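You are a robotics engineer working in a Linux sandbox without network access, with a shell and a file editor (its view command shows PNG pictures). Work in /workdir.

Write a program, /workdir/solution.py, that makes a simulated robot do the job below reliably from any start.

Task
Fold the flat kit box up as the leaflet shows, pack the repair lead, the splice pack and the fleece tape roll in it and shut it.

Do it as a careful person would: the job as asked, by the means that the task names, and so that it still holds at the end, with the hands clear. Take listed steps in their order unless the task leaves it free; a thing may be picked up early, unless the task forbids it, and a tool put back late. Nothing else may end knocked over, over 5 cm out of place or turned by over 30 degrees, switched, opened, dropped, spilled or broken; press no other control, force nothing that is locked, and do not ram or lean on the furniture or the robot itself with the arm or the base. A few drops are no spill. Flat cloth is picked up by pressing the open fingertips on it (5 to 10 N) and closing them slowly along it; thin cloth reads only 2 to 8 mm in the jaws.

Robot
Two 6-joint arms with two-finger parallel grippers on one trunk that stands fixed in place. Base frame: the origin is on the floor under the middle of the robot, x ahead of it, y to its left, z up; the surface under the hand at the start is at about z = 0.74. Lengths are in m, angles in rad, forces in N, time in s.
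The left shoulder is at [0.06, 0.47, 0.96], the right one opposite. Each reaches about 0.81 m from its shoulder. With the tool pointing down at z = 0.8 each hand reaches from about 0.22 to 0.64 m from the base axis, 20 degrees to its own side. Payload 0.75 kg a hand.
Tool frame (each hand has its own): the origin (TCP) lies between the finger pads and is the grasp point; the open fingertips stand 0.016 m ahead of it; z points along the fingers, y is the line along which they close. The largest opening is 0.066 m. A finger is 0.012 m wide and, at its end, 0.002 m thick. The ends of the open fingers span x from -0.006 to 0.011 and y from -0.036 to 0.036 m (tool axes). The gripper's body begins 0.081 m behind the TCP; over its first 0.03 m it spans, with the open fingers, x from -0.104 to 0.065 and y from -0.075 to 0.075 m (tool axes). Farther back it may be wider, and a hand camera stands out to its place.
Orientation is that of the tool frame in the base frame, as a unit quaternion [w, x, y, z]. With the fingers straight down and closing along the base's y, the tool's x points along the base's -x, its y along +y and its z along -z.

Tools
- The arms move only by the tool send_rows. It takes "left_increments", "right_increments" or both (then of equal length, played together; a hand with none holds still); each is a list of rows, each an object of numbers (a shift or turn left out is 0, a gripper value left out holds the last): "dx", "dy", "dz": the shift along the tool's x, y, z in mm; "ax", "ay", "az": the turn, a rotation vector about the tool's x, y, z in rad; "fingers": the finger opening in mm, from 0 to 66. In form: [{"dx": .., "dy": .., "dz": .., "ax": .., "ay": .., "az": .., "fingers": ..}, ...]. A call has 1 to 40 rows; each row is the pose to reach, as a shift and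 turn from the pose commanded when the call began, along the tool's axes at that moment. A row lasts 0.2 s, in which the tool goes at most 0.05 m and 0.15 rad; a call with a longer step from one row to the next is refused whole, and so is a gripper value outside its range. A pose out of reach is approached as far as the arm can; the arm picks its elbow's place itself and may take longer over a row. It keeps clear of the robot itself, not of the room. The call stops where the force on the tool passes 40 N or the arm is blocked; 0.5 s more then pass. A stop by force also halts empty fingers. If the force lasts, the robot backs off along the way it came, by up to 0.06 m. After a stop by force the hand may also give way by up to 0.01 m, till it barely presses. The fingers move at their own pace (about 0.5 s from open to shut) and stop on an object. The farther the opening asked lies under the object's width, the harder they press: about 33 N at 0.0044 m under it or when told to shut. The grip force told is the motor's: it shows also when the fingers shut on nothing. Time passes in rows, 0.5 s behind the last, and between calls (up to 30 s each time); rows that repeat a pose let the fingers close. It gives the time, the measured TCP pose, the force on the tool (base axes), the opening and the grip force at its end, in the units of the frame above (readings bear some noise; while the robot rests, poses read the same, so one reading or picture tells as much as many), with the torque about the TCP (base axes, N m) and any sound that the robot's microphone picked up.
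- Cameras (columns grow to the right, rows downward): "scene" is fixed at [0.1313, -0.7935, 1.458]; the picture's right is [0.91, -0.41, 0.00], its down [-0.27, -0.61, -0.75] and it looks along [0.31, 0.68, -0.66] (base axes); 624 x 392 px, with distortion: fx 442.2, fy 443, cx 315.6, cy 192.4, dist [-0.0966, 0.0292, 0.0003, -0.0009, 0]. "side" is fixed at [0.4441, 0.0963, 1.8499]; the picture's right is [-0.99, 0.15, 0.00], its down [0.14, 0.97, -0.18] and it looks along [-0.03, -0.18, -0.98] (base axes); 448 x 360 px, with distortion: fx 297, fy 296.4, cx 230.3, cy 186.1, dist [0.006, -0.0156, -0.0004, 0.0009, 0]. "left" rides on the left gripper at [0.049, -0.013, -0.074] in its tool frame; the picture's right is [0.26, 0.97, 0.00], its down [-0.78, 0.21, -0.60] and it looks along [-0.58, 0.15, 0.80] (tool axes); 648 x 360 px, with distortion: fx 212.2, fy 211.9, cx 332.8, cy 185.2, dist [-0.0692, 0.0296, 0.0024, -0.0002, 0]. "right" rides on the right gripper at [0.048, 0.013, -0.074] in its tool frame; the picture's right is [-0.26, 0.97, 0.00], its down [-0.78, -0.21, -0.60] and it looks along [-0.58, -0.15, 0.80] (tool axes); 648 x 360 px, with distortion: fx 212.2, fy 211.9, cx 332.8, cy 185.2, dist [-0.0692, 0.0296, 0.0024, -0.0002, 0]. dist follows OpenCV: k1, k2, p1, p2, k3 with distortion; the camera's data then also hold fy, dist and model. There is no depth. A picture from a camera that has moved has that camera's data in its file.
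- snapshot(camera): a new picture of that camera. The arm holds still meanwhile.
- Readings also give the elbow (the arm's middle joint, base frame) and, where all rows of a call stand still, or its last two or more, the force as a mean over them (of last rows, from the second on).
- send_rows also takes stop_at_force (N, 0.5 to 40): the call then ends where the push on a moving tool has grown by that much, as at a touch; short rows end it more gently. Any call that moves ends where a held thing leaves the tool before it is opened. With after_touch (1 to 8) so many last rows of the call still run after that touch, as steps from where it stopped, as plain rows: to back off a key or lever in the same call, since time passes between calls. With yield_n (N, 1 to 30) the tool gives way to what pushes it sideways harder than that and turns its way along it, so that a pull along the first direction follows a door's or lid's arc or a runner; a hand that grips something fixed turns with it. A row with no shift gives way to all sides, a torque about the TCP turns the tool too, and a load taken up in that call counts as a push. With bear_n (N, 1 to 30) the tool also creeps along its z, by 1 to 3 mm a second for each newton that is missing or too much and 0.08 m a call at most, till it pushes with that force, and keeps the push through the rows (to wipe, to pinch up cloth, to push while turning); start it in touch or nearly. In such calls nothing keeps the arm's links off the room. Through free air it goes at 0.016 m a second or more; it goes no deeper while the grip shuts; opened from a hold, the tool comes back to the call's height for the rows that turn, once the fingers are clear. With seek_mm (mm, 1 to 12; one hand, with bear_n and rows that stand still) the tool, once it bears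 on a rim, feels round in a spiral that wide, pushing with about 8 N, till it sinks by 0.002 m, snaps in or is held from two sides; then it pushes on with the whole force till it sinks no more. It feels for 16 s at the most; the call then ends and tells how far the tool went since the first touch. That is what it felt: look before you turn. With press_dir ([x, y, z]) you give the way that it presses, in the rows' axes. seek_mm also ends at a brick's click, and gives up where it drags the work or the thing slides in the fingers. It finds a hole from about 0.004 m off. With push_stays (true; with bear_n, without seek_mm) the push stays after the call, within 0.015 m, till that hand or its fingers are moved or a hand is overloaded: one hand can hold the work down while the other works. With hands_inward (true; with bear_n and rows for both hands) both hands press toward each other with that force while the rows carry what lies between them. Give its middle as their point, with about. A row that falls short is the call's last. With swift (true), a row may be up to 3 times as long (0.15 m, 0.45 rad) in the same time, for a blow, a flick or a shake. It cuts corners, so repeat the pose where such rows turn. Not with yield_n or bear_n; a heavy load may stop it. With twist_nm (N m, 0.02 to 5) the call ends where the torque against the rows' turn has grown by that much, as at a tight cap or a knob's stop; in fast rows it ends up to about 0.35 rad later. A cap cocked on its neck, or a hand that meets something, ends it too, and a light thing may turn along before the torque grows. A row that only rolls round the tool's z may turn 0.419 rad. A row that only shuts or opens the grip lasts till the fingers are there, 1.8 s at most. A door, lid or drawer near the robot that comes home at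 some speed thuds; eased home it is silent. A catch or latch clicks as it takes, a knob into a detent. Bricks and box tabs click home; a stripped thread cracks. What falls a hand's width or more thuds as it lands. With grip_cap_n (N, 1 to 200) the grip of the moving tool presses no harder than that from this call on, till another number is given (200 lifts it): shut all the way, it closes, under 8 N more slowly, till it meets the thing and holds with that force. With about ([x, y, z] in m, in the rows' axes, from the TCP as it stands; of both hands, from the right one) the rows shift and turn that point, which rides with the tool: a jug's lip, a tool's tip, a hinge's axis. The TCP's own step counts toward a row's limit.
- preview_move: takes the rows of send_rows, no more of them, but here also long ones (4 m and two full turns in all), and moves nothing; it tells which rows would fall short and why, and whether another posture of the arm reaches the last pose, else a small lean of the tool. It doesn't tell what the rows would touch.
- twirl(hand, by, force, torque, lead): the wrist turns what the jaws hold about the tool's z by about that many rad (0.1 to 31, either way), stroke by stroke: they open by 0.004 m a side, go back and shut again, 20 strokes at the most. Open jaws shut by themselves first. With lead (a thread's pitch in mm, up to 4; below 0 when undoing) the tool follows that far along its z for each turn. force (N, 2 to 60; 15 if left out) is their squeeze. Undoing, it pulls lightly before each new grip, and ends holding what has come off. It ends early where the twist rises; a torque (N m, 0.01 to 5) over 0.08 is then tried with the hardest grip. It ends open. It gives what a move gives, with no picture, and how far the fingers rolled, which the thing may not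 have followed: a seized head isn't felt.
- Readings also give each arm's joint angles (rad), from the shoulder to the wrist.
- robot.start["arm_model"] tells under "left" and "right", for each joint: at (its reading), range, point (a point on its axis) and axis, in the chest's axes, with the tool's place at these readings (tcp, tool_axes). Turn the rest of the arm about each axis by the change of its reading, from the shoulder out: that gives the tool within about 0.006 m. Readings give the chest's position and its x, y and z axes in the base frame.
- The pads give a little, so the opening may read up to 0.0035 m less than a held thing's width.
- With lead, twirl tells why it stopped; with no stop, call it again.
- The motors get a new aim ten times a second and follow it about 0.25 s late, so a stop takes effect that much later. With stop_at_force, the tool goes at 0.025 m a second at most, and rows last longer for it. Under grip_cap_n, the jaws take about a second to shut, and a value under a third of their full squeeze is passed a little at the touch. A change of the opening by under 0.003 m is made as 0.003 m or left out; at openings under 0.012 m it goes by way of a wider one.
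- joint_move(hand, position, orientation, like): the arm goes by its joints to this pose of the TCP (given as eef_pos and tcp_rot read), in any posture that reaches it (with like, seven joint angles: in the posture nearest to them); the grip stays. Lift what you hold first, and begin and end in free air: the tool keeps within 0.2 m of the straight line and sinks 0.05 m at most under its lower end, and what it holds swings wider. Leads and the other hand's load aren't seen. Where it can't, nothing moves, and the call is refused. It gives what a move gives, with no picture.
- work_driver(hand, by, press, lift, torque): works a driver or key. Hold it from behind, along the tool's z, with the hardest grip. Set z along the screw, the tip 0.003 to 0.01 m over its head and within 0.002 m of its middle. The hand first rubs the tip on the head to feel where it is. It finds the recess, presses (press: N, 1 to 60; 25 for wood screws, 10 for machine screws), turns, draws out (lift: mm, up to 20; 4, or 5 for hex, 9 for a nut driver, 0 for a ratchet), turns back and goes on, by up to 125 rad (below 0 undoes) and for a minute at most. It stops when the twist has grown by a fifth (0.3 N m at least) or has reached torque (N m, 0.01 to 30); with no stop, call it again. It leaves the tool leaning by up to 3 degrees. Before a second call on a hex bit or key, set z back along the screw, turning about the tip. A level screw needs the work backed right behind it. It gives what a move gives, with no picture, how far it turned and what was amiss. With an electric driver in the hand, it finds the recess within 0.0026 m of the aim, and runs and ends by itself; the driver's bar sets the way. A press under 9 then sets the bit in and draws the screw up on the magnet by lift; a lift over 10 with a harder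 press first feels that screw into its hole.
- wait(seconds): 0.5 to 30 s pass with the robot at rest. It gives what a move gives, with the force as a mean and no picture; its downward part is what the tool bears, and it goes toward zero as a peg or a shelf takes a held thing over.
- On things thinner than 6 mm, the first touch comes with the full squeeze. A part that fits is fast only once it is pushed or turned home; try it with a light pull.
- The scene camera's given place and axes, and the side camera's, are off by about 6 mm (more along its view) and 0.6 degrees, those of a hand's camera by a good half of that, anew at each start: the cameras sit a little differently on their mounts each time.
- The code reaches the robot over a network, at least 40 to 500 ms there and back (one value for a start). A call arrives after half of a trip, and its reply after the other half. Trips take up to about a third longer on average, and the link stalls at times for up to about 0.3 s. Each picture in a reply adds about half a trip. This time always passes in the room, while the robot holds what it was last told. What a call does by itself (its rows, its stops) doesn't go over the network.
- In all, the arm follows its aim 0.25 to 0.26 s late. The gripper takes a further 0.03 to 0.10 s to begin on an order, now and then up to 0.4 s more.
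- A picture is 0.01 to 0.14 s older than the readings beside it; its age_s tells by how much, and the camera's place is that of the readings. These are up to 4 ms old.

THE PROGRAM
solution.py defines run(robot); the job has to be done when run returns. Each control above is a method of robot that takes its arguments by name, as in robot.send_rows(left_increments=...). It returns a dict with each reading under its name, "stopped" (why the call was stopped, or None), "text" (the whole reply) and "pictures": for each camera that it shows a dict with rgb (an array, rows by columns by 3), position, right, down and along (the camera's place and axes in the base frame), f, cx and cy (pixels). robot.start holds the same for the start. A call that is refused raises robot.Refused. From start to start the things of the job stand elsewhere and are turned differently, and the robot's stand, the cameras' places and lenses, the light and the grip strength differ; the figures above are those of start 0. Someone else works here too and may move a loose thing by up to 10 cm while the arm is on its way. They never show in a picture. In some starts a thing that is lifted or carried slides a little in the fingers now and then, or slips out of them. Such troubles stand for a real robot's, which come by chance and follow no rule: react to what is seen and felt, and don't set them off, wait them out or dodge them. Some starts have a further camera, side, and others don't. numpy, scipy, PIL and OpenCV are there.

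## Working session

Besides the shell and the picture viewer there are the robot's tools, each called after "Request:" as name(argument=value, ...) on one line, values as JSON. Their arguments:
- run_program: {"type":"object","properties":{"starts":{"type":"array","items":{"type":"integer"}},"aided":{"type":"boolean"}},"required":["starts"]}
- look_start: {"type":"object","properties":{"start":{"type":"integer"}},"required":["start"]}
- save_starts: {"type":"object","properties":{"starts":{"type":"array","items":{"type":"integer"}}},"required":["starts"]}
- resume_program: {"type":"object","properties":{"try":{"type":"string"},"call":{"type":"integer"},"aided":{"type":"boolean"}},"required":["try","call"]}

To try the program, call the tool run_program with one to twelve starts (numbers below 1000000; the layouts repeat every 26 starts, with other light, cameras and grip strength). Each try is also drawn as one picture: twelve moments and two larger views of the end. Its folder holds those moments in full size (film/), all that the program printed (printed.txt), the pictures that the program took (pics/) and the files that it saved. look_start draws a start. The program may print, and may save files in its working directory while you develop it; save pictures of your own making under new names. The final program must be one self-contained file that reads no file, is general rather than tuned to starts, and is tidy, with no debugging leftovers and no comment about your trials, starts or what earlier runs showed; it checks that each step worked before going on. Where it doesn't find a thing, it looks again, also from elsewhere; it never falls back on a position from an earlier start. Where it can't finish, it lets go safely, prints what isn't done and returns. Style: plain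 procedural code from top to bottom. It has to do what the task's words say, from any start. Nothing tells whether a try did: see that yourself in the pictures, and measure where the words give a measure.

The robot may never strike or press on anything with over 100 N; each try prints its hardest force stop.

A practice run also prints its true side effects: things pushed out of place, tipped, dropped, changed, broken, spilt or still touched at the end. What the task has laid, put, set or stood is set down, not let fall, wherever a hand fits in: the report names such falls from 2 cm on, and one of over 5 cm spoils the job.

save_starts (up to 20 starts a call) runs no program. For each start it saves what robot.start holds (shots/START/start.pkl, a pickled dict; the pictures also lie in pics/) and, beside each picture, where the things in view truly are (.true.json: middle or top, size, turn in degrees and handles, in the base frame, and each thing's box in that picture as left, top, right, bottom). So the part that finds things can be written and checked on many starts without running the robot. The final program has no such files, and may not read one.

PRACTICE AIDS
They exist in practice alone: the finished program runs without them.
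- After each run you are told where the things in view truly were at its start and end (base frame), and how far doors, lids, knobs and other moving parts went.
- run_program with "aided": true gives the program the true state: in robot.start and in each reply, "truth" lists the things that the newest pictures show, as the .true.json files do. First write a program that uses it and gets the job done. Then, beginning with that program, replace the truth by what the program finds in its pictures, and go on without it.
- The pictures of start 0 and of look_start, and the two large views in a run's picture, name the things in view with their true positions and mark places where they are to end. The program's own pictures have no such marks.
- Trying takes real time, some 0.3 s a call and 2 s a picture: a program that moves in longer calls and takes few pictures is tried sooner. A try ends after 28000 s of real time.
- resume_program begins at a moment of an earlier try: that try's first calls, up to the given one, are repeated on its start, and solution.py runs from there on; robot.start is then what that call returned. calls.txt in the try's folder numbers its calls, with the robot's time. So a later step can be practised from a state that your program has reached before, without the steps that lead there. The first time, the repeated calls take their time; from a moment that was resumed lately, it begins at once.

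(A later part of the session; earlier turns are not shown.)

```bash
cd /workdir && cat src/trk.py src/job.py src/dev.py
```

```text
def both(half):
    return half + [(-a, b) for a, b in half[::-1]]


# Each panel of the blank, in mm: the panel it hangs on, its crease's distance from the floor's middle,
# the way it lies from that crease, and its outline.
PANELS = {
    'floor': (None, 0, (0, 0), both([(101.5, -101.5), (101.5, 101.5)])),
    'front': ('floor', 101.5, (0, -1), both([(102.5, -101.5), (102.5, -149.5)])),
    'top': ('front', 149.5, (0, -1), both([(99, -149.5), (99, -156.2)])),
    'inner': ('top', 156.2, (0, -1), both([(99, -156.2), (96.2, -201.7), (72.5, -201.7), (71, -204.7), (39.5, -204.7), (38, -201.7)])),
    'back': ('floor', 101.5, (0, 1), both([(102.5, 101.5), (102.5, 149.7)])),
    'lid': ('back', 149.7, (0, 1), both([(98.3, 149.7), (98.3, 342.7)])),
    'flap': ('lid', 342.7, (0, 1), both([(93, 342.7), (80.8, 384.7)]))}
for side, s in (('near', -1), ('far', 1)):
    PANELS[side + ' side'] = ('floor', 101.5, (s, 0), np.array([(101.5, -98.2), (149.9, -98.2), (149.9, 98.2), (101.5, 98.2)]) * [s, 1])
    PANELS[side + ' front ear'] = (side + ' side', 98.2, (0, -1), np.array(
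        [(104.5, -98.2), (104.5, -157.2), (137.9, -157.2), (147.9, -138.1), (147.9, -98.2)]) * [s, 1])
    PANELS[side + ' back ear'] = (side + ' side', 98.2, (0, 1), np.array(
        [(104.5, 98.2), (104.5, 155.5), (137.9, 155.5), (147.9, 136.1), (147.9, 98.2)]) * [s, 1])
    PANELS[side + ' wing'] = ('lid', 97, (s, 0), np.array(
        [(97, 157.7), (98.5, 157.7), (111.2, 162.9), (122.7, 175.1), (137.3, 200.7), (137.3, 322.4), (97, 338.5)]) * [s, 1])
NAMES = list(PANELS)
SLOT = np.array([(38, -96.8), (73, -96.8), (73, -92.8), (38, -92.8)])


def panel_samples():
    """Points along the panels' edges, their outward normals and their panels; and a map of the flat blank's panels."""
    points, normals, owners, chart = [], [], [], np.full((1300, 700), -1, np.int16)
    shapes = [(k, np.array(PANELS[name][3], float), 1) for k, name in enumerate(NAMES)]
    for k, corners, solid in shapes + [(0, SLOT * [s, 1], -1) for s in (1, -1)]:
        cv2.fillPoly(chart, [np.round(corners * 2 + [350, 450]).astype(np.int32)], k if solid > 0 else -1)
        turning = solid * np.sign(cv2.contourArea(corners.astype(np.float32), True))
        for a, b in zip(corners, np.roll(corners, -1, 0)):
            length = np.linalg.norm(b - a)
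            t = (b - a) / length
            for s in np.linspace(3, length - 3, max(2, int(length / 6))) if length > 10 else ():
                points.append([*(a + t * s), 0])
                normals.append(vec(t[1], -t[0], 0) * turning)
                owners.append(k)
    return np.array(points), np.array(normals), np.array(owners), chart


EDGE_POINTS, EDGE_NORMALS, EDGE_OWNERS, CHART = panel_samples()


def frames(state):
    """For each panel the turn and shift that take its flat mid-plane (mm) to its place in the room (m)."""
    turns, shifts = [rz(state[2]) * [W['far'], 1, 1] / 1e3], [vec(state[0], state[1], TABLE + CARD / 2)]
    for name, angle in zip(NAMES[1:], state[3:]):
        parent, distance, out = PANELS[name][:3]
        out, k = vec(*out, 0), NAMES.index(parent)
        R = (np.eye(3) + (np.cos(angle) - 1) * (np.outer(out, out) + np.outer(UP, UP))
             + np.sin(angle) * (np.outer(UP, out) - np.outer(out, UP)))
        shifts.append(shifts[k] + turns[k] @ (out - R @ out) * distance)
        turns.append(turns[k] @ R)
    return np.array(turns), np.array(shifts)


def box_state():
    return np.r_[W['box'], np.radians([W['fold'][name] for name in NAMES[1:]])]


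def in_room(state, points, owners):
    turns, shifts = frames(state)
    return np.einsum('nij,nj->ni', turns[owners], points) + shifts[owners]


def first_hit(state, eye, targets):
    """Which panel a ray from the eye to each target meets first (-1: none), and at what share of the way."""
    turns, shifts = frames(state)
    start = np.einsum('kji,kj->ki', turns, eye - shifts) * 1e6
    ray = np.einsum('kji,nj->nki', turns, targets - eye) * 1e6
    share = -start[:, 2] / np.where(np.abs(ray[..., 2]) < 1e-9, 1e-9, ray[..., 2])
    spot = np.clip((start[:, :2] + ray[..., :2] * share[..., None]) * 2 + [350.5, 450.5], 0, [699, 1299]).astype(int)
    share = np.where((CHART[spot[..., 1], spot[..., 0]] == np.arange(len(NAMES))) & (share > 0), share, np.inf)
    return np.where(np.isfinite(share.min(1)), share.argmin(1), -1), share.min(1)


def visible_edges(pic, state):
    """The edge points that the picture should show, their pixels and normals, and whether card lies behind them."""
    c, R = camera(pic)
    middle = in_room(state, EDGE_POINTS, EDGE_OWNERS)
    ahead = in_room(state, EDGE_POINTS + np.cross(UP, EDGE_NORMALS), EDGE_OWNERS) - middle
    across = np.cross(ahead, middle - c)
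    across /= np.linalg.norm(across, axis=1)[:, None] + 1e-12
    flat = np.einsum('nji,nj->ni', frames(state)[0][EDGE_OWNERS], across) * 1e3
    facing = (flat * EDGE_NORMALS).sum(1)
    across, flat = across * np.sign(facing)[:, None], flat * np.sign(facing)[:, None]
    points = EDGE_POINTS + np.outer(np.sign(flat[:, 2]), UP) * 1.5
    rim = in_room(state, points, EDGE_OWNERS)
    q = (rim - c) @ R
    uv = project(pic, q)
    along = project(pic, (rim + ahead - c) @ R) - uv
    n = along[:, ::-1] * [1, -1] / (np.linalg.norm(along, axis=1)[:, None] + 1e-9)
    n *= np.sign(((project(pic, (rim + across * 1e-3 - c) @ R) - uv) * n).sum(1))[:, None]
    behind, share = first_hit(state, c, middle + across * 0.0025)
    seen = in_view(pic, q, uv, 5) & (first_hit(state, c, middle)[1] > 0.985) & (share > 1.08)
    return points[seen], EDGE_OWNERS[seen], uv[seen], n[seen], behind[seen] >= 0


def edge_strength(pic, uv, n, on_card, reach):
    """How much the picture looks like the card's edge at each step along the normals."""
    s = np.arange(-reach - 4, reach + 4.01, 0.5)
    line = uv[:, None] + n[:, None] * s[None, :, None]
    warm, shade = sample(pic['warm'], line), np.log(sample(pic['red'], line) + 20)
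    card = np.maximum(warm[:, :-16], warm[:, 4:-12]) > 0.07
    against_bench = (warm[:, 6:-10] - warm[:, 10:-6]) * (np.minimum(warm[:, 12:-4], warm[:, 16:]) < 0.04) * (sample(pic['value'], line)[:, 16:] > 45)
    against_card = 0.5 * np.abs(shade[:, 6:-10] - shade[:, 10:-6]) * (warm[:, 16:] > 0.07)
    return np.where(on_card[:, None], against_card, against_bench) * card, s[8:-8]


def family(names):
    """The numbers of these panels and of all that hang on them."""
    members = []
    for k, name in enumerate(NAMES):
        if name in names or (k and NAMES.index(PANELS[name][0]) in members):
            members.append(k)
    return members


def fit_box(pics, loose=(), reaches=(14, 9, 5, 3), unknown=(), drift=1.0):
    """Fits the box's place and its creases' angles to the edges in the pictures; loose creases may have moved far."""
    state = mean = box_state()
    spread = np.r_[0.01 * drift, 0.01 * drift, 0.05 * drift, [0.3 if name in loose else 0.01 for name in NAMES[1:]]]
    for reach in reaches:
        A, b, found, wanted = np.diag(spread ** -2.0), (mean - state) / spread ** 2, 0, 1
        for pic in pics:
            points, owners, uv, n, on_card = visible_edges(pic, state)
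            if len(points) < 10:
                continue
            ok, shift = peak(*edge_strength(pic, uv, n, on_card, reach), 0.07)
            ok &= ~np.isin(owners, family(unknown))
            if ok.sum() < 10:
                continue
            c, R = camera(pic)
            target = (uv + n * shift[:, None])[ok]
            r, J = linearise(lambda y: ((project(pic, (in_room(y, points[ok], owners[ok]) - c) @ R) - target) * n[ok]).sum(1), state)
            w = np.where(on_card[ok], 0.3, 1) / (1 + (r / max(1, reach / 4)) ** 2) / max(2, reach / 2) ** 2
            A, b = A + J.T @ (J * w[:, None]), b - J.T @ (w * r)
            found, wanted = found + (np.abs(r) < 2).sum(), wanted + len(points)
        state = state + np.linalg.solve(A, b)
    W['box'], W['fold'] = state[:3], dict(zip(NAMES[1:], np.degrees(state[3:])))
    return found / wanted


def find_fold(pics, name, low, high):
    """Sets a crease to the angle at which its panel's edges agree best with the pictures."""
    angles, scores = np.arange(low, high + 1, 2.0), []
    for W['fold'][name] in angles:
        scores.append(0)
        for pic in pics:
            points, owners, uv, n, on_card = visible_edges(pic, box_state())
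            own = np.isin(owners, family([name]))
            if own.any():
                strength = edge_strength(pic, uv[own], n[own], on_card[own], 2)[0].max(1)
                scores[-1] += (np.minimum(strength, 0.2) - 0.03).sum()
    W['fold'][name] = angles[np.argmax(scores)]
    return max(scores)


def seek_box(pics):
    """Sets the box to the place nearby at which its panels cover the most card and the least bench in the pictures."""
    rows, cols = np.nonzero(CHART[::40, ::40] >= 0)
    points = in_room(box_state(), np.c_[cols * 20 - 175, rows * 20 - 225, 0 * rows], CHART[rows * 40, cols * 40]) - at(0, 0, 0)
    shifts = np.array([(x, y, 0) for x in range(-120, 121, 8) for y in range(-120, 121, 8)]) / 1e3
    cards = [((pic['warm'] > 0.1) * (pic['red'] > 60) - 2 * (pic['warm'] < -0.12) * (pic['value'] > 60)).astype(np.float32) for pic in pics]
    best = (-np.inf, None)
    for turn in np.radians(np.arange(-30, 31, 3)):
        score = 0
        for pic, card in zip(pics, cards):
            c, R = camera(pic)
            q = (points @ rz(turn).T + at(0, 0, 0) + shifts[:, None] - c) @ R
            uv = project(pic, q)
            score = score + (sample(card, uv) * in_view(pic, q, uv)).sum(1)
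        if score.max() > best[0]:
            best = (score.max(), W['box'] + [*shifts[score.argmax(), :2], turn])
    W['box'] = best[1]


def find_box():
    """Finds the blank, and calibrates the arms and their cameras on its outline."""
    pics = [prepare(pic, name, W['now']) for name, pic in W['now']['pictures'].items()]
    W['box'] = find_blank(pics)
    if W['box'] is not None:
        calibrate(pics, (30, 25, 20, 12, 8, 5, 4, 3, 3))
    W['aim'] = {h: (*tip(h), 66) for h in HANDS}
    for x, y, z, yaw, roll, pitch in ((0.36, 0.2, 0.92, 1.5, 0, 0), (0.46, 0.16, 0.88, 2.2, 0.2, 0.3), (0.36, 0.16, 0.86, 0.6, -0.3, 0.1),
                                      (0.40, 0.2, 0.90, 1.5, 0.5, 0.3), (0.40, 0.16, 0.85, 1.5, -0.5, 0)):
        follow({h: [(vec(x, -SIGN[h] * y, z), rz(SIGN[h] * yaw) @ ry(-pitch) @ rx(SIGN[h] * roll) @ np.diag([-1.0, 1, -1]), 66)]
                for h in HANDS}, 0.04, 0.13)
        for h in HANDS:
            learn_lag(h)
        pics += [snap(h) for h in HANDS]
    if W['box'] is None:
        W['box'] = find_blank(pics)
        if W['box'] is None:
            return False
        calibrate(pics, (30, 25))
    misses = calibrate(pics, (20, 12, 8, 5, 4, 3, 3, 3))
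    note_cal(misses)
    W['aim'] = {h: (*tip(h), 66) for h in HANDS}
    W['front'], W['back'] = take_sides()
    return len(misses) > 8 and np.median([miss for _, _, miss in misses]) < 1


def make_room():
    search(list(THINGS))
    clear_way(False)
    for attempt in range(4):
        survey()
        if np.abs((W['box'] - station(FOLDING)) / [0.015, 0.02, 0.07]).max() < 1:
            break
        slide_box()
    return attempt < 3 and clear_way(True)


def fold_sides():
    survey()
    return crease_up(W['front'], 'near side', 135, 74) and crease_up(W['front'], 'far side', 135, 74)


def fold_ears():
    for h, end in ((W['front'], ' front ear'), (W['back'], ' back ear')):
        for attempt in range(4):
            open_ears = {s: side + end for s, side in ((-1, 'near'), (1, 'far')) if W['fold'][side + end] < 68}
            if not open_ears:
                break
            if attempt == 3:
                return False
            keep_station()
            travel({h: lookout(h, 0, 260)})
            hold_down(other(h), 0, -end_of(h) * 40)
            for s in open_ears:
                fold_ear(h, s)
            if h == W['back']:
                right_side(h, 1)
                right_side(h, -1)
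            travel({h: lookout(h, 0, 200)}, 70)
            survey({'near side': (60, 96), 'far side': (60, 96), **dict.fromkeys(open_ears.values(), (0, 110))})
    return True


def fold_front():
    h = W['front']
    keep_station()
    travel({other(h): lookout(other(h), 0, 200)})
    raise_front(h)
    roll_front(h)
    locked = lock_front(h)
    for hand in HANDS:
        move(hand, W['aim'][hand][0], None, 30, push={hand: np.zeros(3)})
    rise(HANDS)
    W['fold'].update({'front': 90, 'top': 82, 'inner': 98, 'near side': 90, 'far side': 90, 'near front ear': 90, 'far front ear': 90})
    survey()
    return locked


def fold_lid_flaps():
    h = W['back']
    if not (crease_up(h, 'near wing', 153, 85) and crease_up(h, 'far wing', 153, 85)):
        return False
    W['station'] = LIFTING
    return crease_up(h, 'flap', 105, 50)


def lift_lid():
    h, holder = W['back'], W['front']
    keep_station()
    raise_lid(h)
    follow({h: [(at(0, 440, 170), None, None)]})
    step_aside(h)
    carry_box(holder, station(PACKING))
    move(holder, *front_grip(0, 36))
    travel({holder: lookout(holder)})
    W['fold']['back'] = 38
    look([holder], {'back': (0, 80)})
    return W['fold']['back'] > 20


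def pack_all():
    tape_end = 1 if local(approach(W['things'].get('fleece tape roll', (0.4, -0.4)))[1])[1] > 0 else -1
    W['ends'] = {'fleece tape roll': tape_end, 'splice pack': -tape_end}
    return all(pack(name) for name in THINGS)


def shut_box():
    h, holder = W['back'], W['front']
    step_aside(h)
    travel({holder: lookout(holder)})
    look([holder], {'back': (20, 70)})
    grip_front(holder)
    follow({h: [above(lid_pusher(lid_point(25, 0, 290), 70), 40)]}, 0.04, 0.14)
    learn_lag(h)
    shut_lid(h)
    tuck(holder)
    return True


STEPS = (('find the box', find_box), ('make room for the blank', make_room), ('fold the sides up', fold_sides),
         ('fold the ears in', fold_ears), ('roll the front wall and lock it', fold_front),
         ('crease the wings and the flap', fold_lid_flaps), ('raise the back wall and the lid', lift_lid),
         ('pack the three things', pack_all), ('shut the lid', shut_box))
SHORT={'inner wall':'in','wall top':'top','front wall':'fw','back wall':'bw','lid':'lid','lid flap':'flap'}
def slim(r):
    return {k: v for k, v in r.items() if k not in ('pictures', 'arm_model')}
def note_move(r, options):
    W['calls']=W.get('calls',0)+1
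    LOG.append(('move', dict(W['cmd']), slim(r), options, W['calls']))
    extra = [l for l in r['text'].split('\n') if not l.startswith(('left_', 'right_', 'clock', 'chest', 'left joints', 'right joints','stops so far'))]
    if (extra or r['stopped']) and 'left the tool' not in r['text']: print('  call', W['calls'], ' '.join(extra).replace('(the readings are from after the stop)','').replace('; the commanded pose is now the measured one','').replace('the force on the tool passed its limit','force')[:200])
def note_snap(name, r):
    W['calls']=W.get('calls',0)+1
    if 'truth' in r: W.setdefault('truth',{}).update({t['name'].replace('flat kit box ', ''): dict(t,call=W['calls']) for t in r['truth']})
    LOG.append(('snap', name, r['pictures'][name], slim(W['now']), r.get('truth'), W['calls'], W.get('tag'), state()))
def state():
    return pickle.loads(pickle.dumps({k:v for k,v in W.items() if k not in ('robot','now','pics')}))
def angles(fresh=0):
    T=W.get('truth',{}); out=[]; W.setdefault('far',1)
    for n,t in T.items():
        if 'now' in t and t['call']>=fresh and abs(t['now'])>0.9:
            w=n.split(); k=SHORT.get(n) or ('N' if (w[0]=='right')==(W['far']<0) else 'F')+''.join(x[0] for x in w[1:])
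            out.append('%s=%.0f'%(k,t['now']))
    b=T.get('flat kit box')
    return ' '.join(sorted(out))+(' |%d %d %d %d t%d'%(*(np.array(b['centre'])*1e3).round(),b['yaw'],b['tilt']) if b else '')
def show(tag,*hands,cams=('side',)):
    W['tag']=tag; c=W['calls']+1
    for n in cams: snap(n)
    print(tag,'#%d'%W['calls'],*['%s%s%s w%.0f'%(h[0],local(tip(h)[0]).round(0),(way(1,0,0)@np.array(W['now'][h+'_wrist_force']),way(0,1,0)@np.array(W['now'][h+'_wrist_force']),W['now'][h+'_wrist_force'][2])*np.ones(3)//1,W['now'][h+'_grip_width']*1e3) for h in hands],angles(c))
def save():
    pickle.dump(LOG, open('log.pkl', 'wb'))
_print=print; TRACE=[]
def print(*a): TRACE.append(' '.join(map(str,a)))
def run(robot):
    try:
        begin(robot); W['calls']=0; LOG.append(('start',robot.start)); main()
    finally:
        save(); open('trace.txt','w').write('\n'.join(TRACE)+'\n')
def steps(first=0,last=99):
    out=[]
    for k,(what,step) in enumerate(STEPS):
        if first<=k<=last:
            print('== %d %s #%d t%.0f'%(k,what,W['calls'],W['now']['clock'])); ok=step()
            W['tag']='after %d'%k; snap('scene'); W['tag']=''; print('==',ok,angles(W['calls']))
            out.append('%d#%d'%(k,W['calls']))
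            if not ok: out.append('FAILED '+what); break
    _print(*out,'t%.0f'%W['now']['clock'],'stops',sum('stopped in' in l for l in TRACE))
def note_cal(m): print('cal',len(m),np.median([x[2] for x in m]),W['box']*1e3)
def note_spot(n,s,p):
    t=W.get('truth',{}).get(n)
    print('  spot #%d %s %.2f'%(W['calls'],n[:6],s),(p[:2]*1e3).round(),'%.0f'%np.degrees(p[2]),*(('d',((p[:2]-t['centre'][:2])*1e3).round(),'z%.0f t%d'%(t['centre'][2]*1e3,t['tilt'])) if t else ()))
def peek(h, only=None):
    c=W['calls']+1; W['tag']=''; snap(h)
    s=angles(c).split(' |')[0].split()
    return ' '.join(x for x in s if x.split('=')[0] in W.get('watch',[x.split('=')[0]]))
TN={'inner':'inner wall','top':'wall top','front':'front wall','back':'back wall','lid':'lid','flap':'lid flap'}
def tname(n):
    if n in TN: return TN[n]
    w=n.split(); return ('right ' if (w[0]=='near')==(W['far']<0) else 'left ')+' '.join(w[1:]).replace('wing','lid wing')
def true_fold(n):
    t=W.get('truth',{}).get(tname(n)); return '%.0f%s'%(t['now'],'' if t['call']>W['calls']-3 else '?') if t else '-'
def note_wait(): W['calls']+=1
def note(tag,h): print('  %s #%d w%.1f g%.0f F%.0f'%(tag,W['calls'],opening(h),felt(h)[2],np.linalg.norm(felt(h)[0])))
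def note_fit(q,names):
    b=W.get('truth',{}).get('flat kit box')
    print('fit #%d q%.2f'%(W['calls'],q),'%.0f %.0f %.1f'%(*W['box'][:2]*1e3,np.degrees(W['box'][2])),'d%.0f %.0f %.1f'%(*(W['box'][:2]-b['centre'][:2])*1e3,(np.degrees(W['box'][2])-b['yaw']+180)%360-180) if b else '',*['%s %.0f/%s'%(''.join(x[:2] for x in n.split()),W['fold'][n],true_fold(n)) for n in names])
    LOG.append(('state',W['calls'],state()))
def resume(run, call):
    for e in pickle.load(open('/workdir/runs/%s/log.pkl'%run,'rb')):
        if e[0]=='snap' and e[5]==call: W.update(e[7]); W['now']=e[3]
        if e[0]=='state' and e[1]==call: W.update(e[2])
    assert W['calls']==call
    return W['front'],W['back']
def _cloud():
    pts=[]
    for (x0,x1),(y0,y1),(z0,z1) in [((-28,28),(-76,76),(-105,-72)),((25,61),(-25,25),(-92,-70)),((-115,-40),(-23,23),(-152,-92)),((-35,35),(-35,35),(-230,-105)),((-26,26),(-50,50),(-72,-45)),((-8,12),(-36,36),(-45,16))]:
        g=np.stack(np.meshgrid(*[np.linspace(a,b,int((b-a)/14)+2) for a,b in ((x0,x1),(y0,y1),(z0,z1))]),-1).reshape(-1,3)
        pts.append(g[(g==[x0,y0,z0]).any(1)|(g==[x1,y1,z1]).any(1)])
    return np.vstack(pts)/1e3
CLOUD=_cloud(); _send=send
def send(paths,**o):
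    from scipy.spatial import cKDTree
    n=max(map(len,paths.values())); worst=1
    def real(h,p,R): return fk(h,bent(h,ik(h,p,R),W['cal'][h]))
    for i in list(range(0,n,3))+[n-1]:
        P=[real(h,*(paths[h][min(i,len(paths[h])-1)][:2] if h in paths else W['cmd'][h])) for h in HANDS]
        if np.linalg.norm(P[0][0]-P[1][0])<0.3:
            worst=min(worst,cKDTree(P[0][0]+CLOUD@P[0][1].T).query(P[1][0]+CLOUD@P[1][1].T,distance_upper_bound=0.03)[0].min())
    if worst<0.016: print('  NEAR %.0f call %d'%(worst*1e3,W['calls']+1))
    far=max(stretch(h,*x[:2]) for h in paths for x in paths[h])
    if far>0.597: print('  STRETCH %.3f call %d'%(far,W['calls']+1))
    return _send(paths,**o)
```

```bash
cd /workdir && cat src/lid.py src/pack.py; cat tr.sh sheet.py an_p.py
```

```text
def lid_point(back, lid, r, inward=-1.5):
    """Where (b, z) a point lies that is r mm along the lid from its crease and so far inward of it."""
    t = np.radians([back, back + lid])
    return vec(101.5, 1.5) + vec(np.cos(t) @ [48.2, r] - inward * np.sin(t[1]), np.sin(t) @ [48.2, r] + inward * np.cos(t[1]))


def lid_pusher(point, lean):
    """The pose that puts both fingertips at (b, z), the hand reaching in from behind the lid."""
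    return at(0, *point), tool(0, -lean, 90), 50


def front_grip(lean, width=0):
    return at(0, -98.2 - lean * 0.23, 13 + max(lean, 0) * 0.1), tool(0, lean, 180), width


def grip_front(h):
    travel({h: above(front_grip(0, 40), 65)})
    land({h: front_grip(0, 40)}, (45, 20, 8))
    follow({h: [front_grip(0)] * 4}, grip_cap_n=200)
    note('front', h)
    return 6 < opening(h) < 13


def raise_lid(h):
    """Slips the fingers under the lid's end while the other hand tilts the box, and swings the lid and the back wall upright."""
    holder, start = other(h), lid_pusher((400, 22), 45)
    travel({h: above(start, 40), holder: lookout(holder)}, 80)
    land({h: start}, (15,))
    grip_front(holder)
    move(holder, *front_grip(13), turn=0.04)
    move(h, *lid_pusher((305, 24), 45), step=0.012)
    show('under', h, holder)
    follow({h: [lid_pusher(lid_point(18, 0, 165), 60)], holder: [front_grip(0)]}, step=0.008, turn=0.04)
    for leg in ((26, 34, 42, 50), (60, 70, 80, 90, 98)):
        follow({h: [lid_pusher(lid_point(back, 0, 160), 70) for back in leg]}, step=0.015)
        show('lid', h, holder)
    pause(10)
    follow({h: [lid_pusher(lid_point(back, 0, r), 70) for back, r in ((80, 160), (65, 160), (50, 160), (35, 160), (25, 165), (25, 260))]})
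    show('lid', h, holder)


def carry_box(h, goal):
    """Slides the box by its front wall."""
    steps = []
    for W['box'] in np.linspace(W['box'], goal, 6)[1:]:
        steps.append(front_grip(0))
    follow({h: steps}, step=0.012)


def straddle(gape, flap, slack=0):
    """The pose with one fingertip on the lid, which gapes by so many degrees, and the other on its flap."""
    t = np.radians(flap)
    upper = lid_point(90, 90 - gape, 171)
    lower = lid_point(90, 90 - gape, 193 + 27 * np.cos(t) + 1.5 * np.sin(t), 27 * np.sin(t) - 1.5 * np.cos(t))
    span = upper - lower
    return pusher(upper, np.degrees(np.arctan2(span[1], span[0])), np.linalg.norm(span) + slack)


def backstop(z, lean, width):
    """The pose that puts the outer fingertip against the front wall."""
    return by_finger(at(0, -104, z), tool(0, lean, 180), way(0, -1, 0), width)


def shut_lid(h):
    holder = other(h)
    follow({h: [lid_pusher(lid_point(back, 0, r), 70) for back, r in ((25, 260), (25, 165), (45, 160), (60, 160), (75, 155), (90, 150))]}, step=0.02)
    follow({h: [lid_pusher(lid_point(90, lid, 150), 70 - lid / 3) for lid in (10, 20, 30)]}, step=0.012)
    show('60', h, holder)
    follow({holder: [backstop(13, 0, 16), backstop(25, 0, 24), backstop(42, 0, 24), backstop(42, 25, 24), backstop(42, 48, 24), backstop(42, 48, 0)]}, step=0.008)
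    show('stop', h, holder)
    for lid in (38, 44, 50, 56, 62, 68):
        follow({h: [lid_pusher(lid_point(90, lid, 180 - lid), 70 - lid / 2.7)]}, step=0.008)
        show('lid %d' % lid, h)


def tuck(h):
    backer = other(h)
    follow({h: [pusher((-170, 60), 40, 0), pusher((-165, 140), 20, 40), above(straddle(22, 62, 18), 40)]})
    learn_lag(h)
    follow({h: [above(straddle(22, 62, 18), 15), straddle(16, 62, 18)]}, step=0.008)
    show('on', h)
    stop = at(0, 103, 36), tool(0, -45, 90), 60
    follow({backer: [above(W['aim'][backer], 25), (at(0, 135, 95), stop[1], 60), (at(0, 135, 36), None, None)]})
    correct(backer)
    follow({backer: [(at(0, 106, 36), None, None)]}, step=0.006)
    show('stop', backer)
    for gape, flap in ((16, 62), (16, 77), (16, 92), (16, 106), (13, 106), (10, 104)):
        follow({h: [straddle(gape, flap)]}, step=0.004, turn=0.06, push={h: way(0, (flap - 62) / 5, 0)})
        show('tuck', h)
    follow({h: [pusher(lid_point(90, 80, 171), 25, 52)]}, step=0.004, turn=0.06, push={h: np.zeros(3)})
    show('off', h)
    follow({h: [pusher(lid_point(90, 90, 171), 20, 52)]}, step=0.004, push={h: -UP * 8})
    show('home', h)
    pause(15)
    follow({backer: [(at(0, 135, 40), None, None)]})
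    rise(HANDS, 120)
    show('free', h)


def downward(heading, lean=0, toward=(1, 0, 0)):
    """Tool axes that point down with the camera at this heading, leaning by degrees toward a direction."""
    return rv(np.cross(toward, UP) * np.radians(lean)) @ aim(-UP, rz(heading)[:, 0])


def approach(pose):
    """For a place on the bench: the hand on its side, the point, the way from that shoulder to it and how far it is."""
    h, p = HANDS[int(pose[1] < 0)], vec(pose[0], pose[1], TABLE)
    span = (p - SHOULDER[h]) * [1, 1, 0]
    return h, p, unit(span), np.linalg.norm(span)


def homeward(out):
    return np.arctan2(-out[1], -out[0])


def leaning(h, p, heading, least=0):
    """Tool axes that lean away from the shoulder no more than the fingertips need to reach p."""
    for lean in range(least, 61, 2):
        R = downward(heading, lean, unit((p - SHOULDER[h]) * [1, 1, 0]))
        if stretch(h, p - R @ TIP, R) < 0.583:
            break
    return R


def go(h, goal, height=110):
    """Carries one hand across; over the lid, where that stands in the way."""
    start = W['aim'][h]
    outside = [local(pose[0])[1] > 200 for pose in (start, goal)]
    if W['fold']['back'] < 15 or outside[0] == outside[1]:
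        return travel({h: goal}, height)
    outer, inner = (start, goal) if outside[0] else (goal, start)
    route = [above(outer, max(0, 150 - local(outer[0])[2])), (at(0, 400, 235), tool(0, 0, 180), None),
             (at(0, 200, 235), inner[1], None), above(inner, max(0, 80 - local(inner[0])[2]))]
    return follow({h: (route if outside[0] else route[::-1]) + [goal]}, 0.04, 0.14, push={h: np.zeros(3)})


def step_aside(h):
    go(h, (vec(0.42, -0.42 * SIGN[h], TABLE + 0.24), downward(-SIGN[h] * np.pi / 2), 66))
    learn_lag(h)


def view_bench(turn=0):
    """Pictures of both ends of the bench from several places."""
    for h in HANDS:
        step_aside(h)
    pics = [snap('scene')]
    for y in (0.56, 0.42, 0.28):
        follow({h: [(vec(0.44 + 0.08 * turn, -SIGN[h] * y, TABLE + 0.28), downward(-SIGN[h] * (np.pi / 2 + 0.5 * turn)), 66)]
                for h in HANDS}, 0.045, 0.14)
        pics += [snap(h) for h in HANDS]
    for h in HANDS:
        step_aside(h)
    return pics


def search(names):
    for turn in (0, 1, -1):
        pics = view_bench(turn)
        if 'bench' not in W:
            W['bench'] = bare_bench(pics[1:])
        names = [name for name in names if not spot(name, pics)]
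        if not names:
            break
    return not names


def inspect(name):
    """Looks at a thing from close by, and searches the bench where it is no longer there."""
    for attempt in range(3):
        if name in W['things']:
            h, p, out, distance = approach(W['things'][name])
            go(h, (p - out * max(0.015, distance - 0.55) + UP * 0.12, downward(homeward(out)), 66))
            learn_lag(h)
            if spot(name, [snap(h)], p[:2], (130, 130)):
                return True
            del W['things'][name]
        search([name])
    return False


def footprint(name, pose, margin=0):
    """Points that cover a thing, and so many mm around it."""
    half = np.array(THINGS[name][:2]) / 2 + margin
    points = np.array([(u, v, 0) for u in np.linspace(-half[0], half[0], 9) for v in np.linspace(-half[1], half[1], 5)])
    if name == 'fleece tape roll':
        points *= half[0] / np.maximum(np.linalg.norm(points, axis=1), half[0])[:, None]
    return placed(pose, points / 1e3)


def clearance(name, pose):
    """How many mm a thing at this pose lies from the other things."""
    own = footprint(name, pose)[:, None]
    return min([np.linalg.norm(own - footprint(n, p), axis=2).min() * 1e3 for n, p in W['things'].items() if n != name] + [100])


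def off_blank(name, pose):
    """How many mm a thing at this pose lies from where the blank is, will be slid and will be worked on."""
    work = np.array([(a, b, 0) for a in (-180, 180) for b in (-250, 400)]) / 1e3
    corners = np.r_[placed(W['box'], np.c_[OUTLINE, 0 * OUTLINE[:, 0]]), placed(station(FOLDING), work)]
    hull = cv2.convexHull((corners[:, :2] * 1e3).astype(np.float32))
    return -max(cv2.pointPolygonTest(hull, tuple(p), True) for p in footprint(name, pose)[:, :2] * 1e3)


def free_spot(name, dragged):
    """The nearest pose on the bare bench that is in reach and out of the way; for a thing that is dragged, with a free path."""
    start, options = W['things'][name], []
    known = [footprint(n, p, 25) for n, p in W['things'].items()]
    for x in np.arange(0.36, 0.59, 0.02):
        for y in np.arange(0.38, 0.67, 0.02) * np.sign(start[1]):
            for yaw in (start[2],) if dragged else (0, np.pi / 2):
                pose = vec(x, y, yaw)
                around = footprint(name, pose, 20)
                bare = W['bench'][tuple(np.round((around[:, :2] - BENCH_CORNER) / 0.005).astype(int).T)]
                bare |= np.linalg.norm(around[:, None] - np.vstack(known), axis=2).min(1) < 0.015
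                lack = max(0, 55 - clearance(name, pose)) + max(0, 30 - off_blank(name, pose)) + 5 * (~bare).sum()
                if dragged:
                    lack += max(0, 25 - min(clearance(name, p) for p in np.linspace(start, pose, 9)[1:]))
                options.append((lack * 0.02 + np.linalg.norm(pose[:2] - start[:2]) + 10 * (approach(pose)[3] > 0.545), pose))
    return min(options, key=lambda option: option[0])[1]


def drag(name):
    """Draws a thing that is too far off to be gripped nearer, with both fingertips on its top."""
    h, p, out, _ = approach(W['things'][name])
    goal, top = free_spot(name, True), p + UP * (THINGS[name][2] + 4) / 1e3
    R, width = leaning(h, top, homeward(out), 20), 46 if name == 'fleece tape roll' else 24
    go(h, (top + UP * 0.05 - out * 0.03, R, width))
    land({h: (top, R, width)}, (20, 8))
    bear(h, -UP * 8)
    move(h, vec(goal[0], goal[1], top[2]), step=0.012)
    note('drag', h)
    rise([h], 110)
    W['things'][name] = goal


def holding(h, name):
    return abs(opening(h) - THINGS[name][1]) < 6


def in_box(name, margin=0):
    a, b, _ = local(footprint(name, W['things'][name])).T
    return np.abs(a).max() < 98 - margin and -93 + margin < b.min() and b.max() < 101 - margin


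def grip_pose(name):
    h, p, out, _ = approach(W['things'][name])
    boxed, yaw = in_box(name, -20), W['things'][name][2]
    if name == 'fleece tape roll':
        yaw = W['box'][2] + np.pi / 2 if boxed else homeward(out)
    wanted = np.arctan2(*way(0, end_of(h), 0)[1::-1]) if boxed else np.pi - SIGN[h] * 0.6
    p = p + UP * (0.005 + CARD * boxed)
    return p, leaning(h, p, wanted + (yaw - wanted + np.pi / 2) % np.pi - np.pi / 2), 66


def pick(name):
    """Takes a thing up by its sides; gives the hand that holds it, or None."""
    for attempt in range(7):
        if not inspect(name):
            return None
        h, _, _, distance = approach(W['things'][name])
        if distance > 0.6 and not in_box(name, -20):
            drag(name)
            continue
        first = grip_pose(name)
        follow({h: [above(first, 75), above(first, 50)]}, 0.04, 0.14)
        correct(h)
        if not spot(name, [snap(h)], first[0][:2], (15, 15), 0.55):
            continue
        grip = grip_pose(name)
        land({h: grip}, (36, 25))
        if miss_by(h)[2] < 0.007:
            follow({h: [(*grip[:2], 0)] * 5}, grip_cap_n=20)
            W['grip height'] = local(tip(h)[0])[2] - 3 * in_box(name, -20)
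        note('grip ' + name, h)
        W['load'] = name
        lifted = holding(h, name) and move(h, grip[0] + UP * 0.025, step=0.01) and holding(h, name)
        if lifted:
            return h
        W['load'] = None
        rise([h], 60)
    return None


def put(h, name, pose, floor=0):
    """Carries what the hand holds to a pose and sets it down there; False where it slips out on the way."""
    p = vec(pose[0], pose[1], TABLE + (floor + np.clip(W['grip height'], 3, 9) - 1) / 1e3)
    goal = (p, leaning(h, p, pose[2]), 0)
    arrived = go(h, above(goal, 70), 80) and holding(h, name)
    if arrived:
        correct(h)
        land({h: goal}, (45, 25, 10))
        W['things'][name] = pose
    elif holding(h, name):
        W['bumps'] = W.get('bumps', 0) + 1
        return W['bumps'] < 6 and put(h, name, pose, floor)
    else:
        W['things'][name] = vec(*tip(h)[0][:2], 0)
    note('put ' + name, h)
    W['load'] = None
    follow({h: [(W['aim'][h][0], None, THINGS[name][1] + 14)] * 3})
    rise([h], 75)
    return arrived


def clear_way(far_too):
    """Sets aside the things that lie in the way, and draws near those that are out of reach."""
    for attempt in range(8):
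        distances = {name: approach(pose)[3] for name, pose in W['things'].items()}
        names = [name for name, pose in W['things'].items()
                 if (off_blank(name, pose) < 15 and distances[name] <= 0.6) or (far_too and distances[name] > 0.575)]
        if not names:
            return True
        name = min(names, key=distances.get)
        h = pick(name) if distances[name] <= 0.6 else None
        if h:
            pose = free_spot(name, False)
            put(h, name, vec(pose[0], pose[1], np.pi + pose[2] * SIGN[h]))
        elif distances[name] > 0.6 and inspect(name):
            drag(name)
        inspect(name)
    return False


def slot(name, h):
    """The pose in the box that is meant for a thing: the lead along the near side, each of the others toward its own end."""
    a, b = (-42, 4) if name == 'repair lead' else (40, W['ends'][name] * (46 if name == 'fleece tape roll' else 39) + 3)
    return vec(*at(a, b, 0)[:2], np.arctan2(*way(0, end_of(h), 0)[1::-1]))


def pack(name):
    for attempt in range(5):
        for h in HANDS:
            if name not in W['things'] or h != approach(W['things'][name])[0]:
                step_aside(h)
        h = pick(name)
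        if not h:
            return False
        step_aside(other(h))
        look([other(h)])
        if put(h, name, slot(name, h), 3):
            go(h, (at(0, end_of(h) * 70, 130), tool(0, 0, end_of(h) * 90), 66))
            learn_lag(h)
            look([h])
            if spot(name, [snap(h)], W['things'][name][:2], (60, 60)) and in_box(name, 9):
                return True
    return False
#!/bin/bash
# compact trace: tr.sh runs/X [from-pattern]
sed -n "/${2:-.}/,\$p" $1/trace.txt | cut -c1-${3:-130} | awk '/^  (prise|bench)/{printf "%s%s ", $2, ($1=="prise"?":"$3:"|"); next}{print}'
import sys,pickle,cv2,numpy as np
# usage: sheet.py run [camera filter] [first call] [last call] -> v/a.jpg
L=pickle.load(open(sys.argv[1]+'/log.pkl','rb'))
cams=sys.argv[2].split(',') if len(sys.argv)>2 else None
calls=[int(x) for x in sys.argv[3].split(',')] if len(sys.argv)>3 and ',' in sys.argv[3] else None
lo,hi=(int(x) for x in sys.argv[3].split('-')) if len(sys.argv)>3 and '-' in sys.argv[3] else (0,9999)
cols=int(sys.argv[4]) if len(sys.argv)>4 else 2
ims=[]
for e in L:
    if e[0]=='snap' and (not cams or cams==['all'] or e[1] in cams) and lo<=e[5]<=hi and (not calls or e[5] in calls):
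        im=np.ascontiguousarray(e[2]['rgb'][...,::-1]); c=np.zeros((392,648,3),np.uint8); c[:im.shape[0],:im.shape[1]]=im
        cv2.putText(c,'%d %s %s'%(e[5],e[1],e[6]),(4,385),0,0.6,(0,255,255),2); ims.append(c)
while len(ims)%cols: ims.append(ims[0]*0)
S=np.vstack([np.hstack(ims[i:i+cols]) for i in range(0,len(ims),cols)])
if S.shape[1]>1500: S=cv2.resize(S,None,fx=1500/S.shape[1],fy=1500/S.shape[1],interpolation=cv2.INTER_AREA)
cv2.imwrite('v/a.jpg',S); print(S.shape)
import pickle,sys
for f in ('geo','cal','mot','trk'): exec(open('src/%s.py'%f).read())
L=pickle.load(open(sys.argv[1]+'/log.pkl','rb')); h=sys.argv[2]; lo,hi=map(int,sys.argv[3].split('-')); o=[float(x) for x in sys.argv[4].split(',')]
for e in L:
    if e[0]=='snap': W.update(e[7])
    if e[0]=='state': W.update(e[2])
    if e[0]=='move' and lo<=e[4]<=hi:
        W['now']=r=e[2]; p,R=tip(h); out=way(*o,0); y=R[:,1]*np.sign(R[:,1]@out); w=r[h+'_grip_width']; F=np.array(r[h+'_wrist_force'])
        print(e[4],'in',local(p-y*w/2).round(1),'out',local(p+y*w/2).round(1),'tilt %.1f w%.1f g%.0f'%(np.degrees(np.arcsin(y[2])),w*1e3,r[h+'_grasp_force']),'Fout %.0f Fz %.0f |F| %.0f M %.2f'%(F@out,F[2],np.linalg.norm(F),np.array(r[h+'_moment'])@np.cross(out,UP)))
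```

```bash
cd /workdir && cat src/cal.py | head -70; ./tr.sh runs/054_start10 '== 2' 110 | head -40; cat an_f.py
```

```text
HALF = [(0, -201.7), (38, -201.7), (39.5, -204.7), (71, -204.7), (72.5, -201.7), (96.2, -201.7), (99, -156.2),
        (99, -149.5), (102.5, -149.5), (102.5, -101.5), (104.5, -101.5), (104.5, -157.2), (137.9, -157.2),
        (147.9, -138.1), (147.9, -98.2), (149.9, -98.2), (149.9, 98.2), (147.9, 98.2), (147.9, 136.1),
        (137.9, 155.5), (104.5, 155.5), (104.5, 101.5), (102.5, 101.5), (102.5, 149.7), (98.5, 149.7), (98.5, 157.7),
        (111.2, 162.9), (122.7, 175.1), (137.3, 200.7), (137.3, 322.4), (98.2, 338.1), (98.2, 343.3), (93, 343.3),
        (80.8, 384.7), (0, 384.7)]
OUTLINE = np.array(HALF + [(-x, y) for x, y in HALF[-2:0:-1]]) / 1e3
HAND_SPREAD = np.r_[0.02, 0.01, 0.01, 0.035, 0.035, 0.035, 0.005, 0.005, 0.003, 0.003, 0.005, [0.004] * 3]
NUDGE_SPREAD = np.r_[[0.0006] * 3, [0.002] * 3]
MOUNT = {'left': (-0.5438, -0.4179, 1.2643), 'right': (-0.4483, -0.5822, 1.7595)}
FINGER_SHAPES = np.array([[[-9.0, 35.0, -4.0], [-1.6, 33.0, 16.0], [8.7, 33.1, 16.1], [12.4, 42.8, -4.0]],
                          [[-7.6, 34.1, -4.0], [-1.7, 32.9, 16.0], [8.5, 32.9, 16.0], [12.7, 41.0, -4.0]]]) / 1e3
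FIXED_SPREAD = np.r_[0.006, 0.006, 0.012, [0.01] * 3]


def outline_samples():
    points, normals = [], []
    for a, b in zip(OUTLINE, np.roll(OUTLINE, -1, 0)):
        length = np.linalg.norm(b - a)
        if length < 0.008 or (0.1 < abs(a[0]) < 0.106 and a[0] == b[0]):
            continue
        t = (b - a) / length
        for s in np.linspace(0.002, length - 0.002, max(2, int(length / 0.005))):
            points.append([*(a + t * s), CARD])
            normals.append([t[1], -t[0], 0])
    return np.array(points), np.array(normals)


def prepare(pic, name, r):
    u, _, vt = np.linalg.svd(np.array([pic['right'], pic['down'], pic['along']], float).T)
    pic = dict(pic, name=name, told=(np.array(pic['position'], float), u @ vt), nudge=np.zeros(6))
    if name in HANDS:
        pic['q'] = read_joints(name, r)
        pic['opening'] = r[name + '_grip_width']
    rgb = cv2.GaussianBlur(pic['rgb'].astype(np.float32), (0, 0), 0.6)
    pic['red'], pic['value'] = rgb[..., 0].copy(), rgb.max(2)
    pic['warm'] = (rgb[..., 0] - rgb[..., 2]) / (rgb[..., 0] + rgb[..., 2] + 30)
    pic['violet'] = (rgb[..., 2] + 0.8 * rgb[..., 0] - 1.8 * rgb[..., 1]) / (rgb.sum(2) + 30)
    return pic


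def bent(h, q, cal):
    load = vec(0, np.sin(q[1] + 0.2) + 0.7 * np.sin(q[1] + q[2]) - 1.3, np.sin(q[1] + q[2]) - 0.9, 0, 0, 0)
    return q + cal[:6] + load * vec(0, cal[6], cal[7], 0, 0, 0)


def mount(h, cal):
    R = rv(MOUNT[h])
    return vec(0.0487, 0.013 * SIGN[h], -0.0742) + R @ cal[-6:-3], R @ rv(cal[-3:])


def camera(pic, cal=None, nudge=None):
    name = pic['name']
    cal = W['cal'][name] if cal is None else cal
    nudge = pic['nudge'] if nudge is None else nudge
    if name in HANDS:
        (p, R), (c, M) = fk(name, bent(name, pic['q'], cal)), mount(name, cal)
        c, R = p + R @ c, R @ M
    else:
        c, R = pic['told']
        c, R = c + R @ cal[:3], R @ rv(cal[3:])
    return c + nudge[:3], rv(nudge[3:]) @ R


def finger_edges(h, opening):
    points, ahead = [], []
    for shape, side in zip(FINGER_SHAPES, (SIGN[h], -SIGN[h])):
        g = (shape + [0, opening / 2 - 0.033, 0]) * [1, side, 1]
        for a, b, count in zip(g, g[1:], (8, 5, 8)):
            for t in np.linspace(0.17, 0.85, count):
import sys
for f in ('geo','cal','mot'): exec(open('src/%s.py'%f).read())
np.set_printoptions(precision=1)
L=pickle.load(open(sys.argv[1]+'/log.pkl','rb')); h=sys.argv[2]; lo,hi=map(int,sys.argv[3].split('-'))
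for e in L:
    if e[0]=='snap' and e[5]>=lo: W.update(e[7]); break
for e in L:
    if e[0]=='move' and lo<=e[4]<=hi:
        cmd,r=e[1],e[2]; W['now']=r
        q=read_joints(h,r); qc=ik(h,*cmd[h]); p,R=tip(h); w=r[h+'_grip_width']
        loc=lambda v: local(p+v/1e3)-local(p)
        print(e[4],'f',local(p+R[:,1]*w/2),local(p-R[:,1]*w/2),'tilt %.1f'%np.degrees(np.arcsin(R[2,1])),'dq',((q-qc)*1e3).round(0),'F',loc(np.array(r[h+'_wrist_force'])).round(0),'M',(loc(np.array(r[h+'_moment']))*10).round(0),'w%.1f g%.0f'%(w*1e3,r[h+'_grasp_force']),'STOP'*bool(r['stopped']))
```

```bash
cd /workdir && grep -n -E 'fit|bench|prise|==' runs/054_start10/trace.txt | cut -c1-110 | head -30; grep -n -E 'fit|==' runs/053_start17/trace.txt | cut -c1-110 | head -30; ls runs | tail -8
```

```text
1:== 0 find the box #0 t0
3:== True  |495 -48 741 5 t0
4:== 1 make room for the blank #16 t16
8:fit #33 q0.71 494 -50 4.6 d-1 -2 -0.4
9:fit #44 q0.54 417 -50 1.0 d-1 -2 -0.0
10:fit #55 q0.55 405 -48 0.6 d-1 -2 -0.4
16:== True  |406 -46 742 1 t0
39:  bench -4.8 #94 w65.6 g0 F8
41:  prise -5 -11.7 #95 w49.3 g10 F15
44:  prise 20 -24.9 #96 w35.2 g0 F7
50:fit #102 q0.45 425 -35 1.4 d-2 -1 0.4 nesi 22/0
51:fit #102 q0.45 425 -35 1.4 d-2 -1 0.4 nesi 22/0
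57:fit #113 q0.56 407 -49 0.3 d-0 -1 0.3
60:  bench -4.8 #133 w65.8 g0 F28
61:  prise -5 -13.9 #134 w47.1 g5 F37
63:  prise 20 -29.3 #135 w30.8 g0 F20
69:fit #140 q0.56 396 -52 -1.4 d-1 -1 -0.4 fasi 1/0?
73:  bench -1.8 #151 w65.3 g0 F27
74:  prise -2 -12.8 #152 w48.2 g7 F21
76:  prise 20 -29.3 #153 w30.8 g0 F16
78:fit #158 q0.53 391 -50 -4.1 d-1 -2 -0.1 fasi 3/0?
79:fit #169 q0.53 400 -47 -1.3 d-1 -1 -0.3
81:  bench -1.8 #180 w65.8 g0 F27
82:  prise -2 -12.7 #181 w48.4 g7 F31
84:  prise 20 -15.1 #182 w45.1 g16 F30
87:  prise 40 -25.5 #183 w32.3 g10 F25
95:fit #189 q0.47 394 -43 -4.0 d-2 -2 -0.0 fasi 17/16
96:fit #189 q0.47 394 -43 -4.0 d-2 -2 0.0 fasi 16/16
116:fit #201 q0.42 397 -42 -4.0 d1 -1 -0.0
117:fit #201 q0.42 397 -42 -4.0 d1 -1 -0.0
1:== 0 find the box #0 t0
3:== True  |504 216 741 174 t0
4:== 1 make room for the blank #16 t18
10:fit #33 q0.46 503 217 174.9 d-1 1 0.9
12:fit #44 q0.62 420 67 178.5 d-0 3 0.5
13:fit #55 q0.61 400 49 180.0 d1 3 0.0
23:== True  |399 46 742 180 t0
24:== 2 fold the sides up #85 t116
25:fit #88 q0.60 400 49 180.1 d1 3 0.1
30:fit #115 q0.60 412 48 181.2 d1 3 0.2 nesi 26/0?
34:fit #139 q0.63 410 43 181.5 d0 3 0.5 nesi 81/135?
35:fit #150 q0.60 403 48 181.1 d1 2 0.1
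39:fit #168 q0.61 394 47 182.3 d1 2 0.3 fasi 1/0?
43:fit #185 q0.62 385 48 183.3 d0 3 0.3 fasi 0/0?
48:fit #202 q0.60 383 47 183.7 d2 2 0.7 fasi 2/0?
52:fit #218 q0.61 374 47 184.6 d1 2 0.6 fasi 1/0?
53:fit #229 q0.62 388 50 182.6 d0 2 0.6
58:fit #246 q0.58 383 50 183.6 d2 2 0.6 fasi 2/0?
62:fit #264 q0.61 372 50 184.4 d1 2 0.4 fasi -0/0?
63:fit #275 q0.64 392 50 181.9 d1 3 0.9
68:fit #292 q0.62 384 50 182.7 d0 2 0.7 fasi 0/0?
73:fit #310 q0.60 376 50 183.2 d1 2 0.2 fasi 1/0?
77:fit #326 q0.60 366 53 183.7 d0 2 0.7 fasi 1/0?
81:fit #343 q0.59 352 52 184.9 d1 2 0.9 fasi -0/0?
82:== False  |351 50 741 -176 t0
052_start21
052_start8
052_start9
053_start0
053_start17
054_start10
054_start17
054_start3
```

```bash
cd /workdir && python3 sheet.py runs/054_start10 all 97-113 3; sed -n 38,60p runs/054_start10/trace.txt | cut -c1-200
```

```text
(605, 1500, 3)
  NEAR 12 call 94
  bench -4.8 #94 w65.6 g0 F8
  NEAR 11 call 95
  prise -5 -11.7 #95 w49.3 g10 F15
  NEAR 3 call 96
  call 96 stopped in row 12 (right hand): force at 40 N  (hand on the other arm)
  prise 20 -24.9 #96 w35.2 g0 F7
  NEAR 1 call 97
  NEAR 2 call 98
  resync [-11.   5.  12. -14.  -5. -24.] #98 w6.2 g0 F16
  NEAR 2 call 99
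  call 99 stopped in row 4 (left hand): force at 40 N 
fit #102 q0.45 425 -35 1.4 d-2 -1 0.4 nesi 22/0
fit #102 q0.45 425 -35 1.4 d-2 -1 0.4 nesi 22/0
  NEAR 1 call 103
  call 103 left hand out of reach, approached as far as the arm can: row 3 (row 3: the arm would meet the other arm; short by 0.024 m and 0.0 rad) right hand out of reach, approached as far as the arm
  NEAR 1 call 104
  call 104 left hand out of reach, approached as far as the arm can: row 1 (row 1: the arm would meet the other arm; short by 0.014 m and 0.035 rad) right hand out of reach, approached as far as the a
  NEAR 1 call 105
fit #113 q0.56 407 -49 0.3 d-0 -1 0.3
-- far side
  call 120 stopped in row 1 (right hand): force at 40 N 
  bench -4.8 #133 w65.8 g0 F28
```

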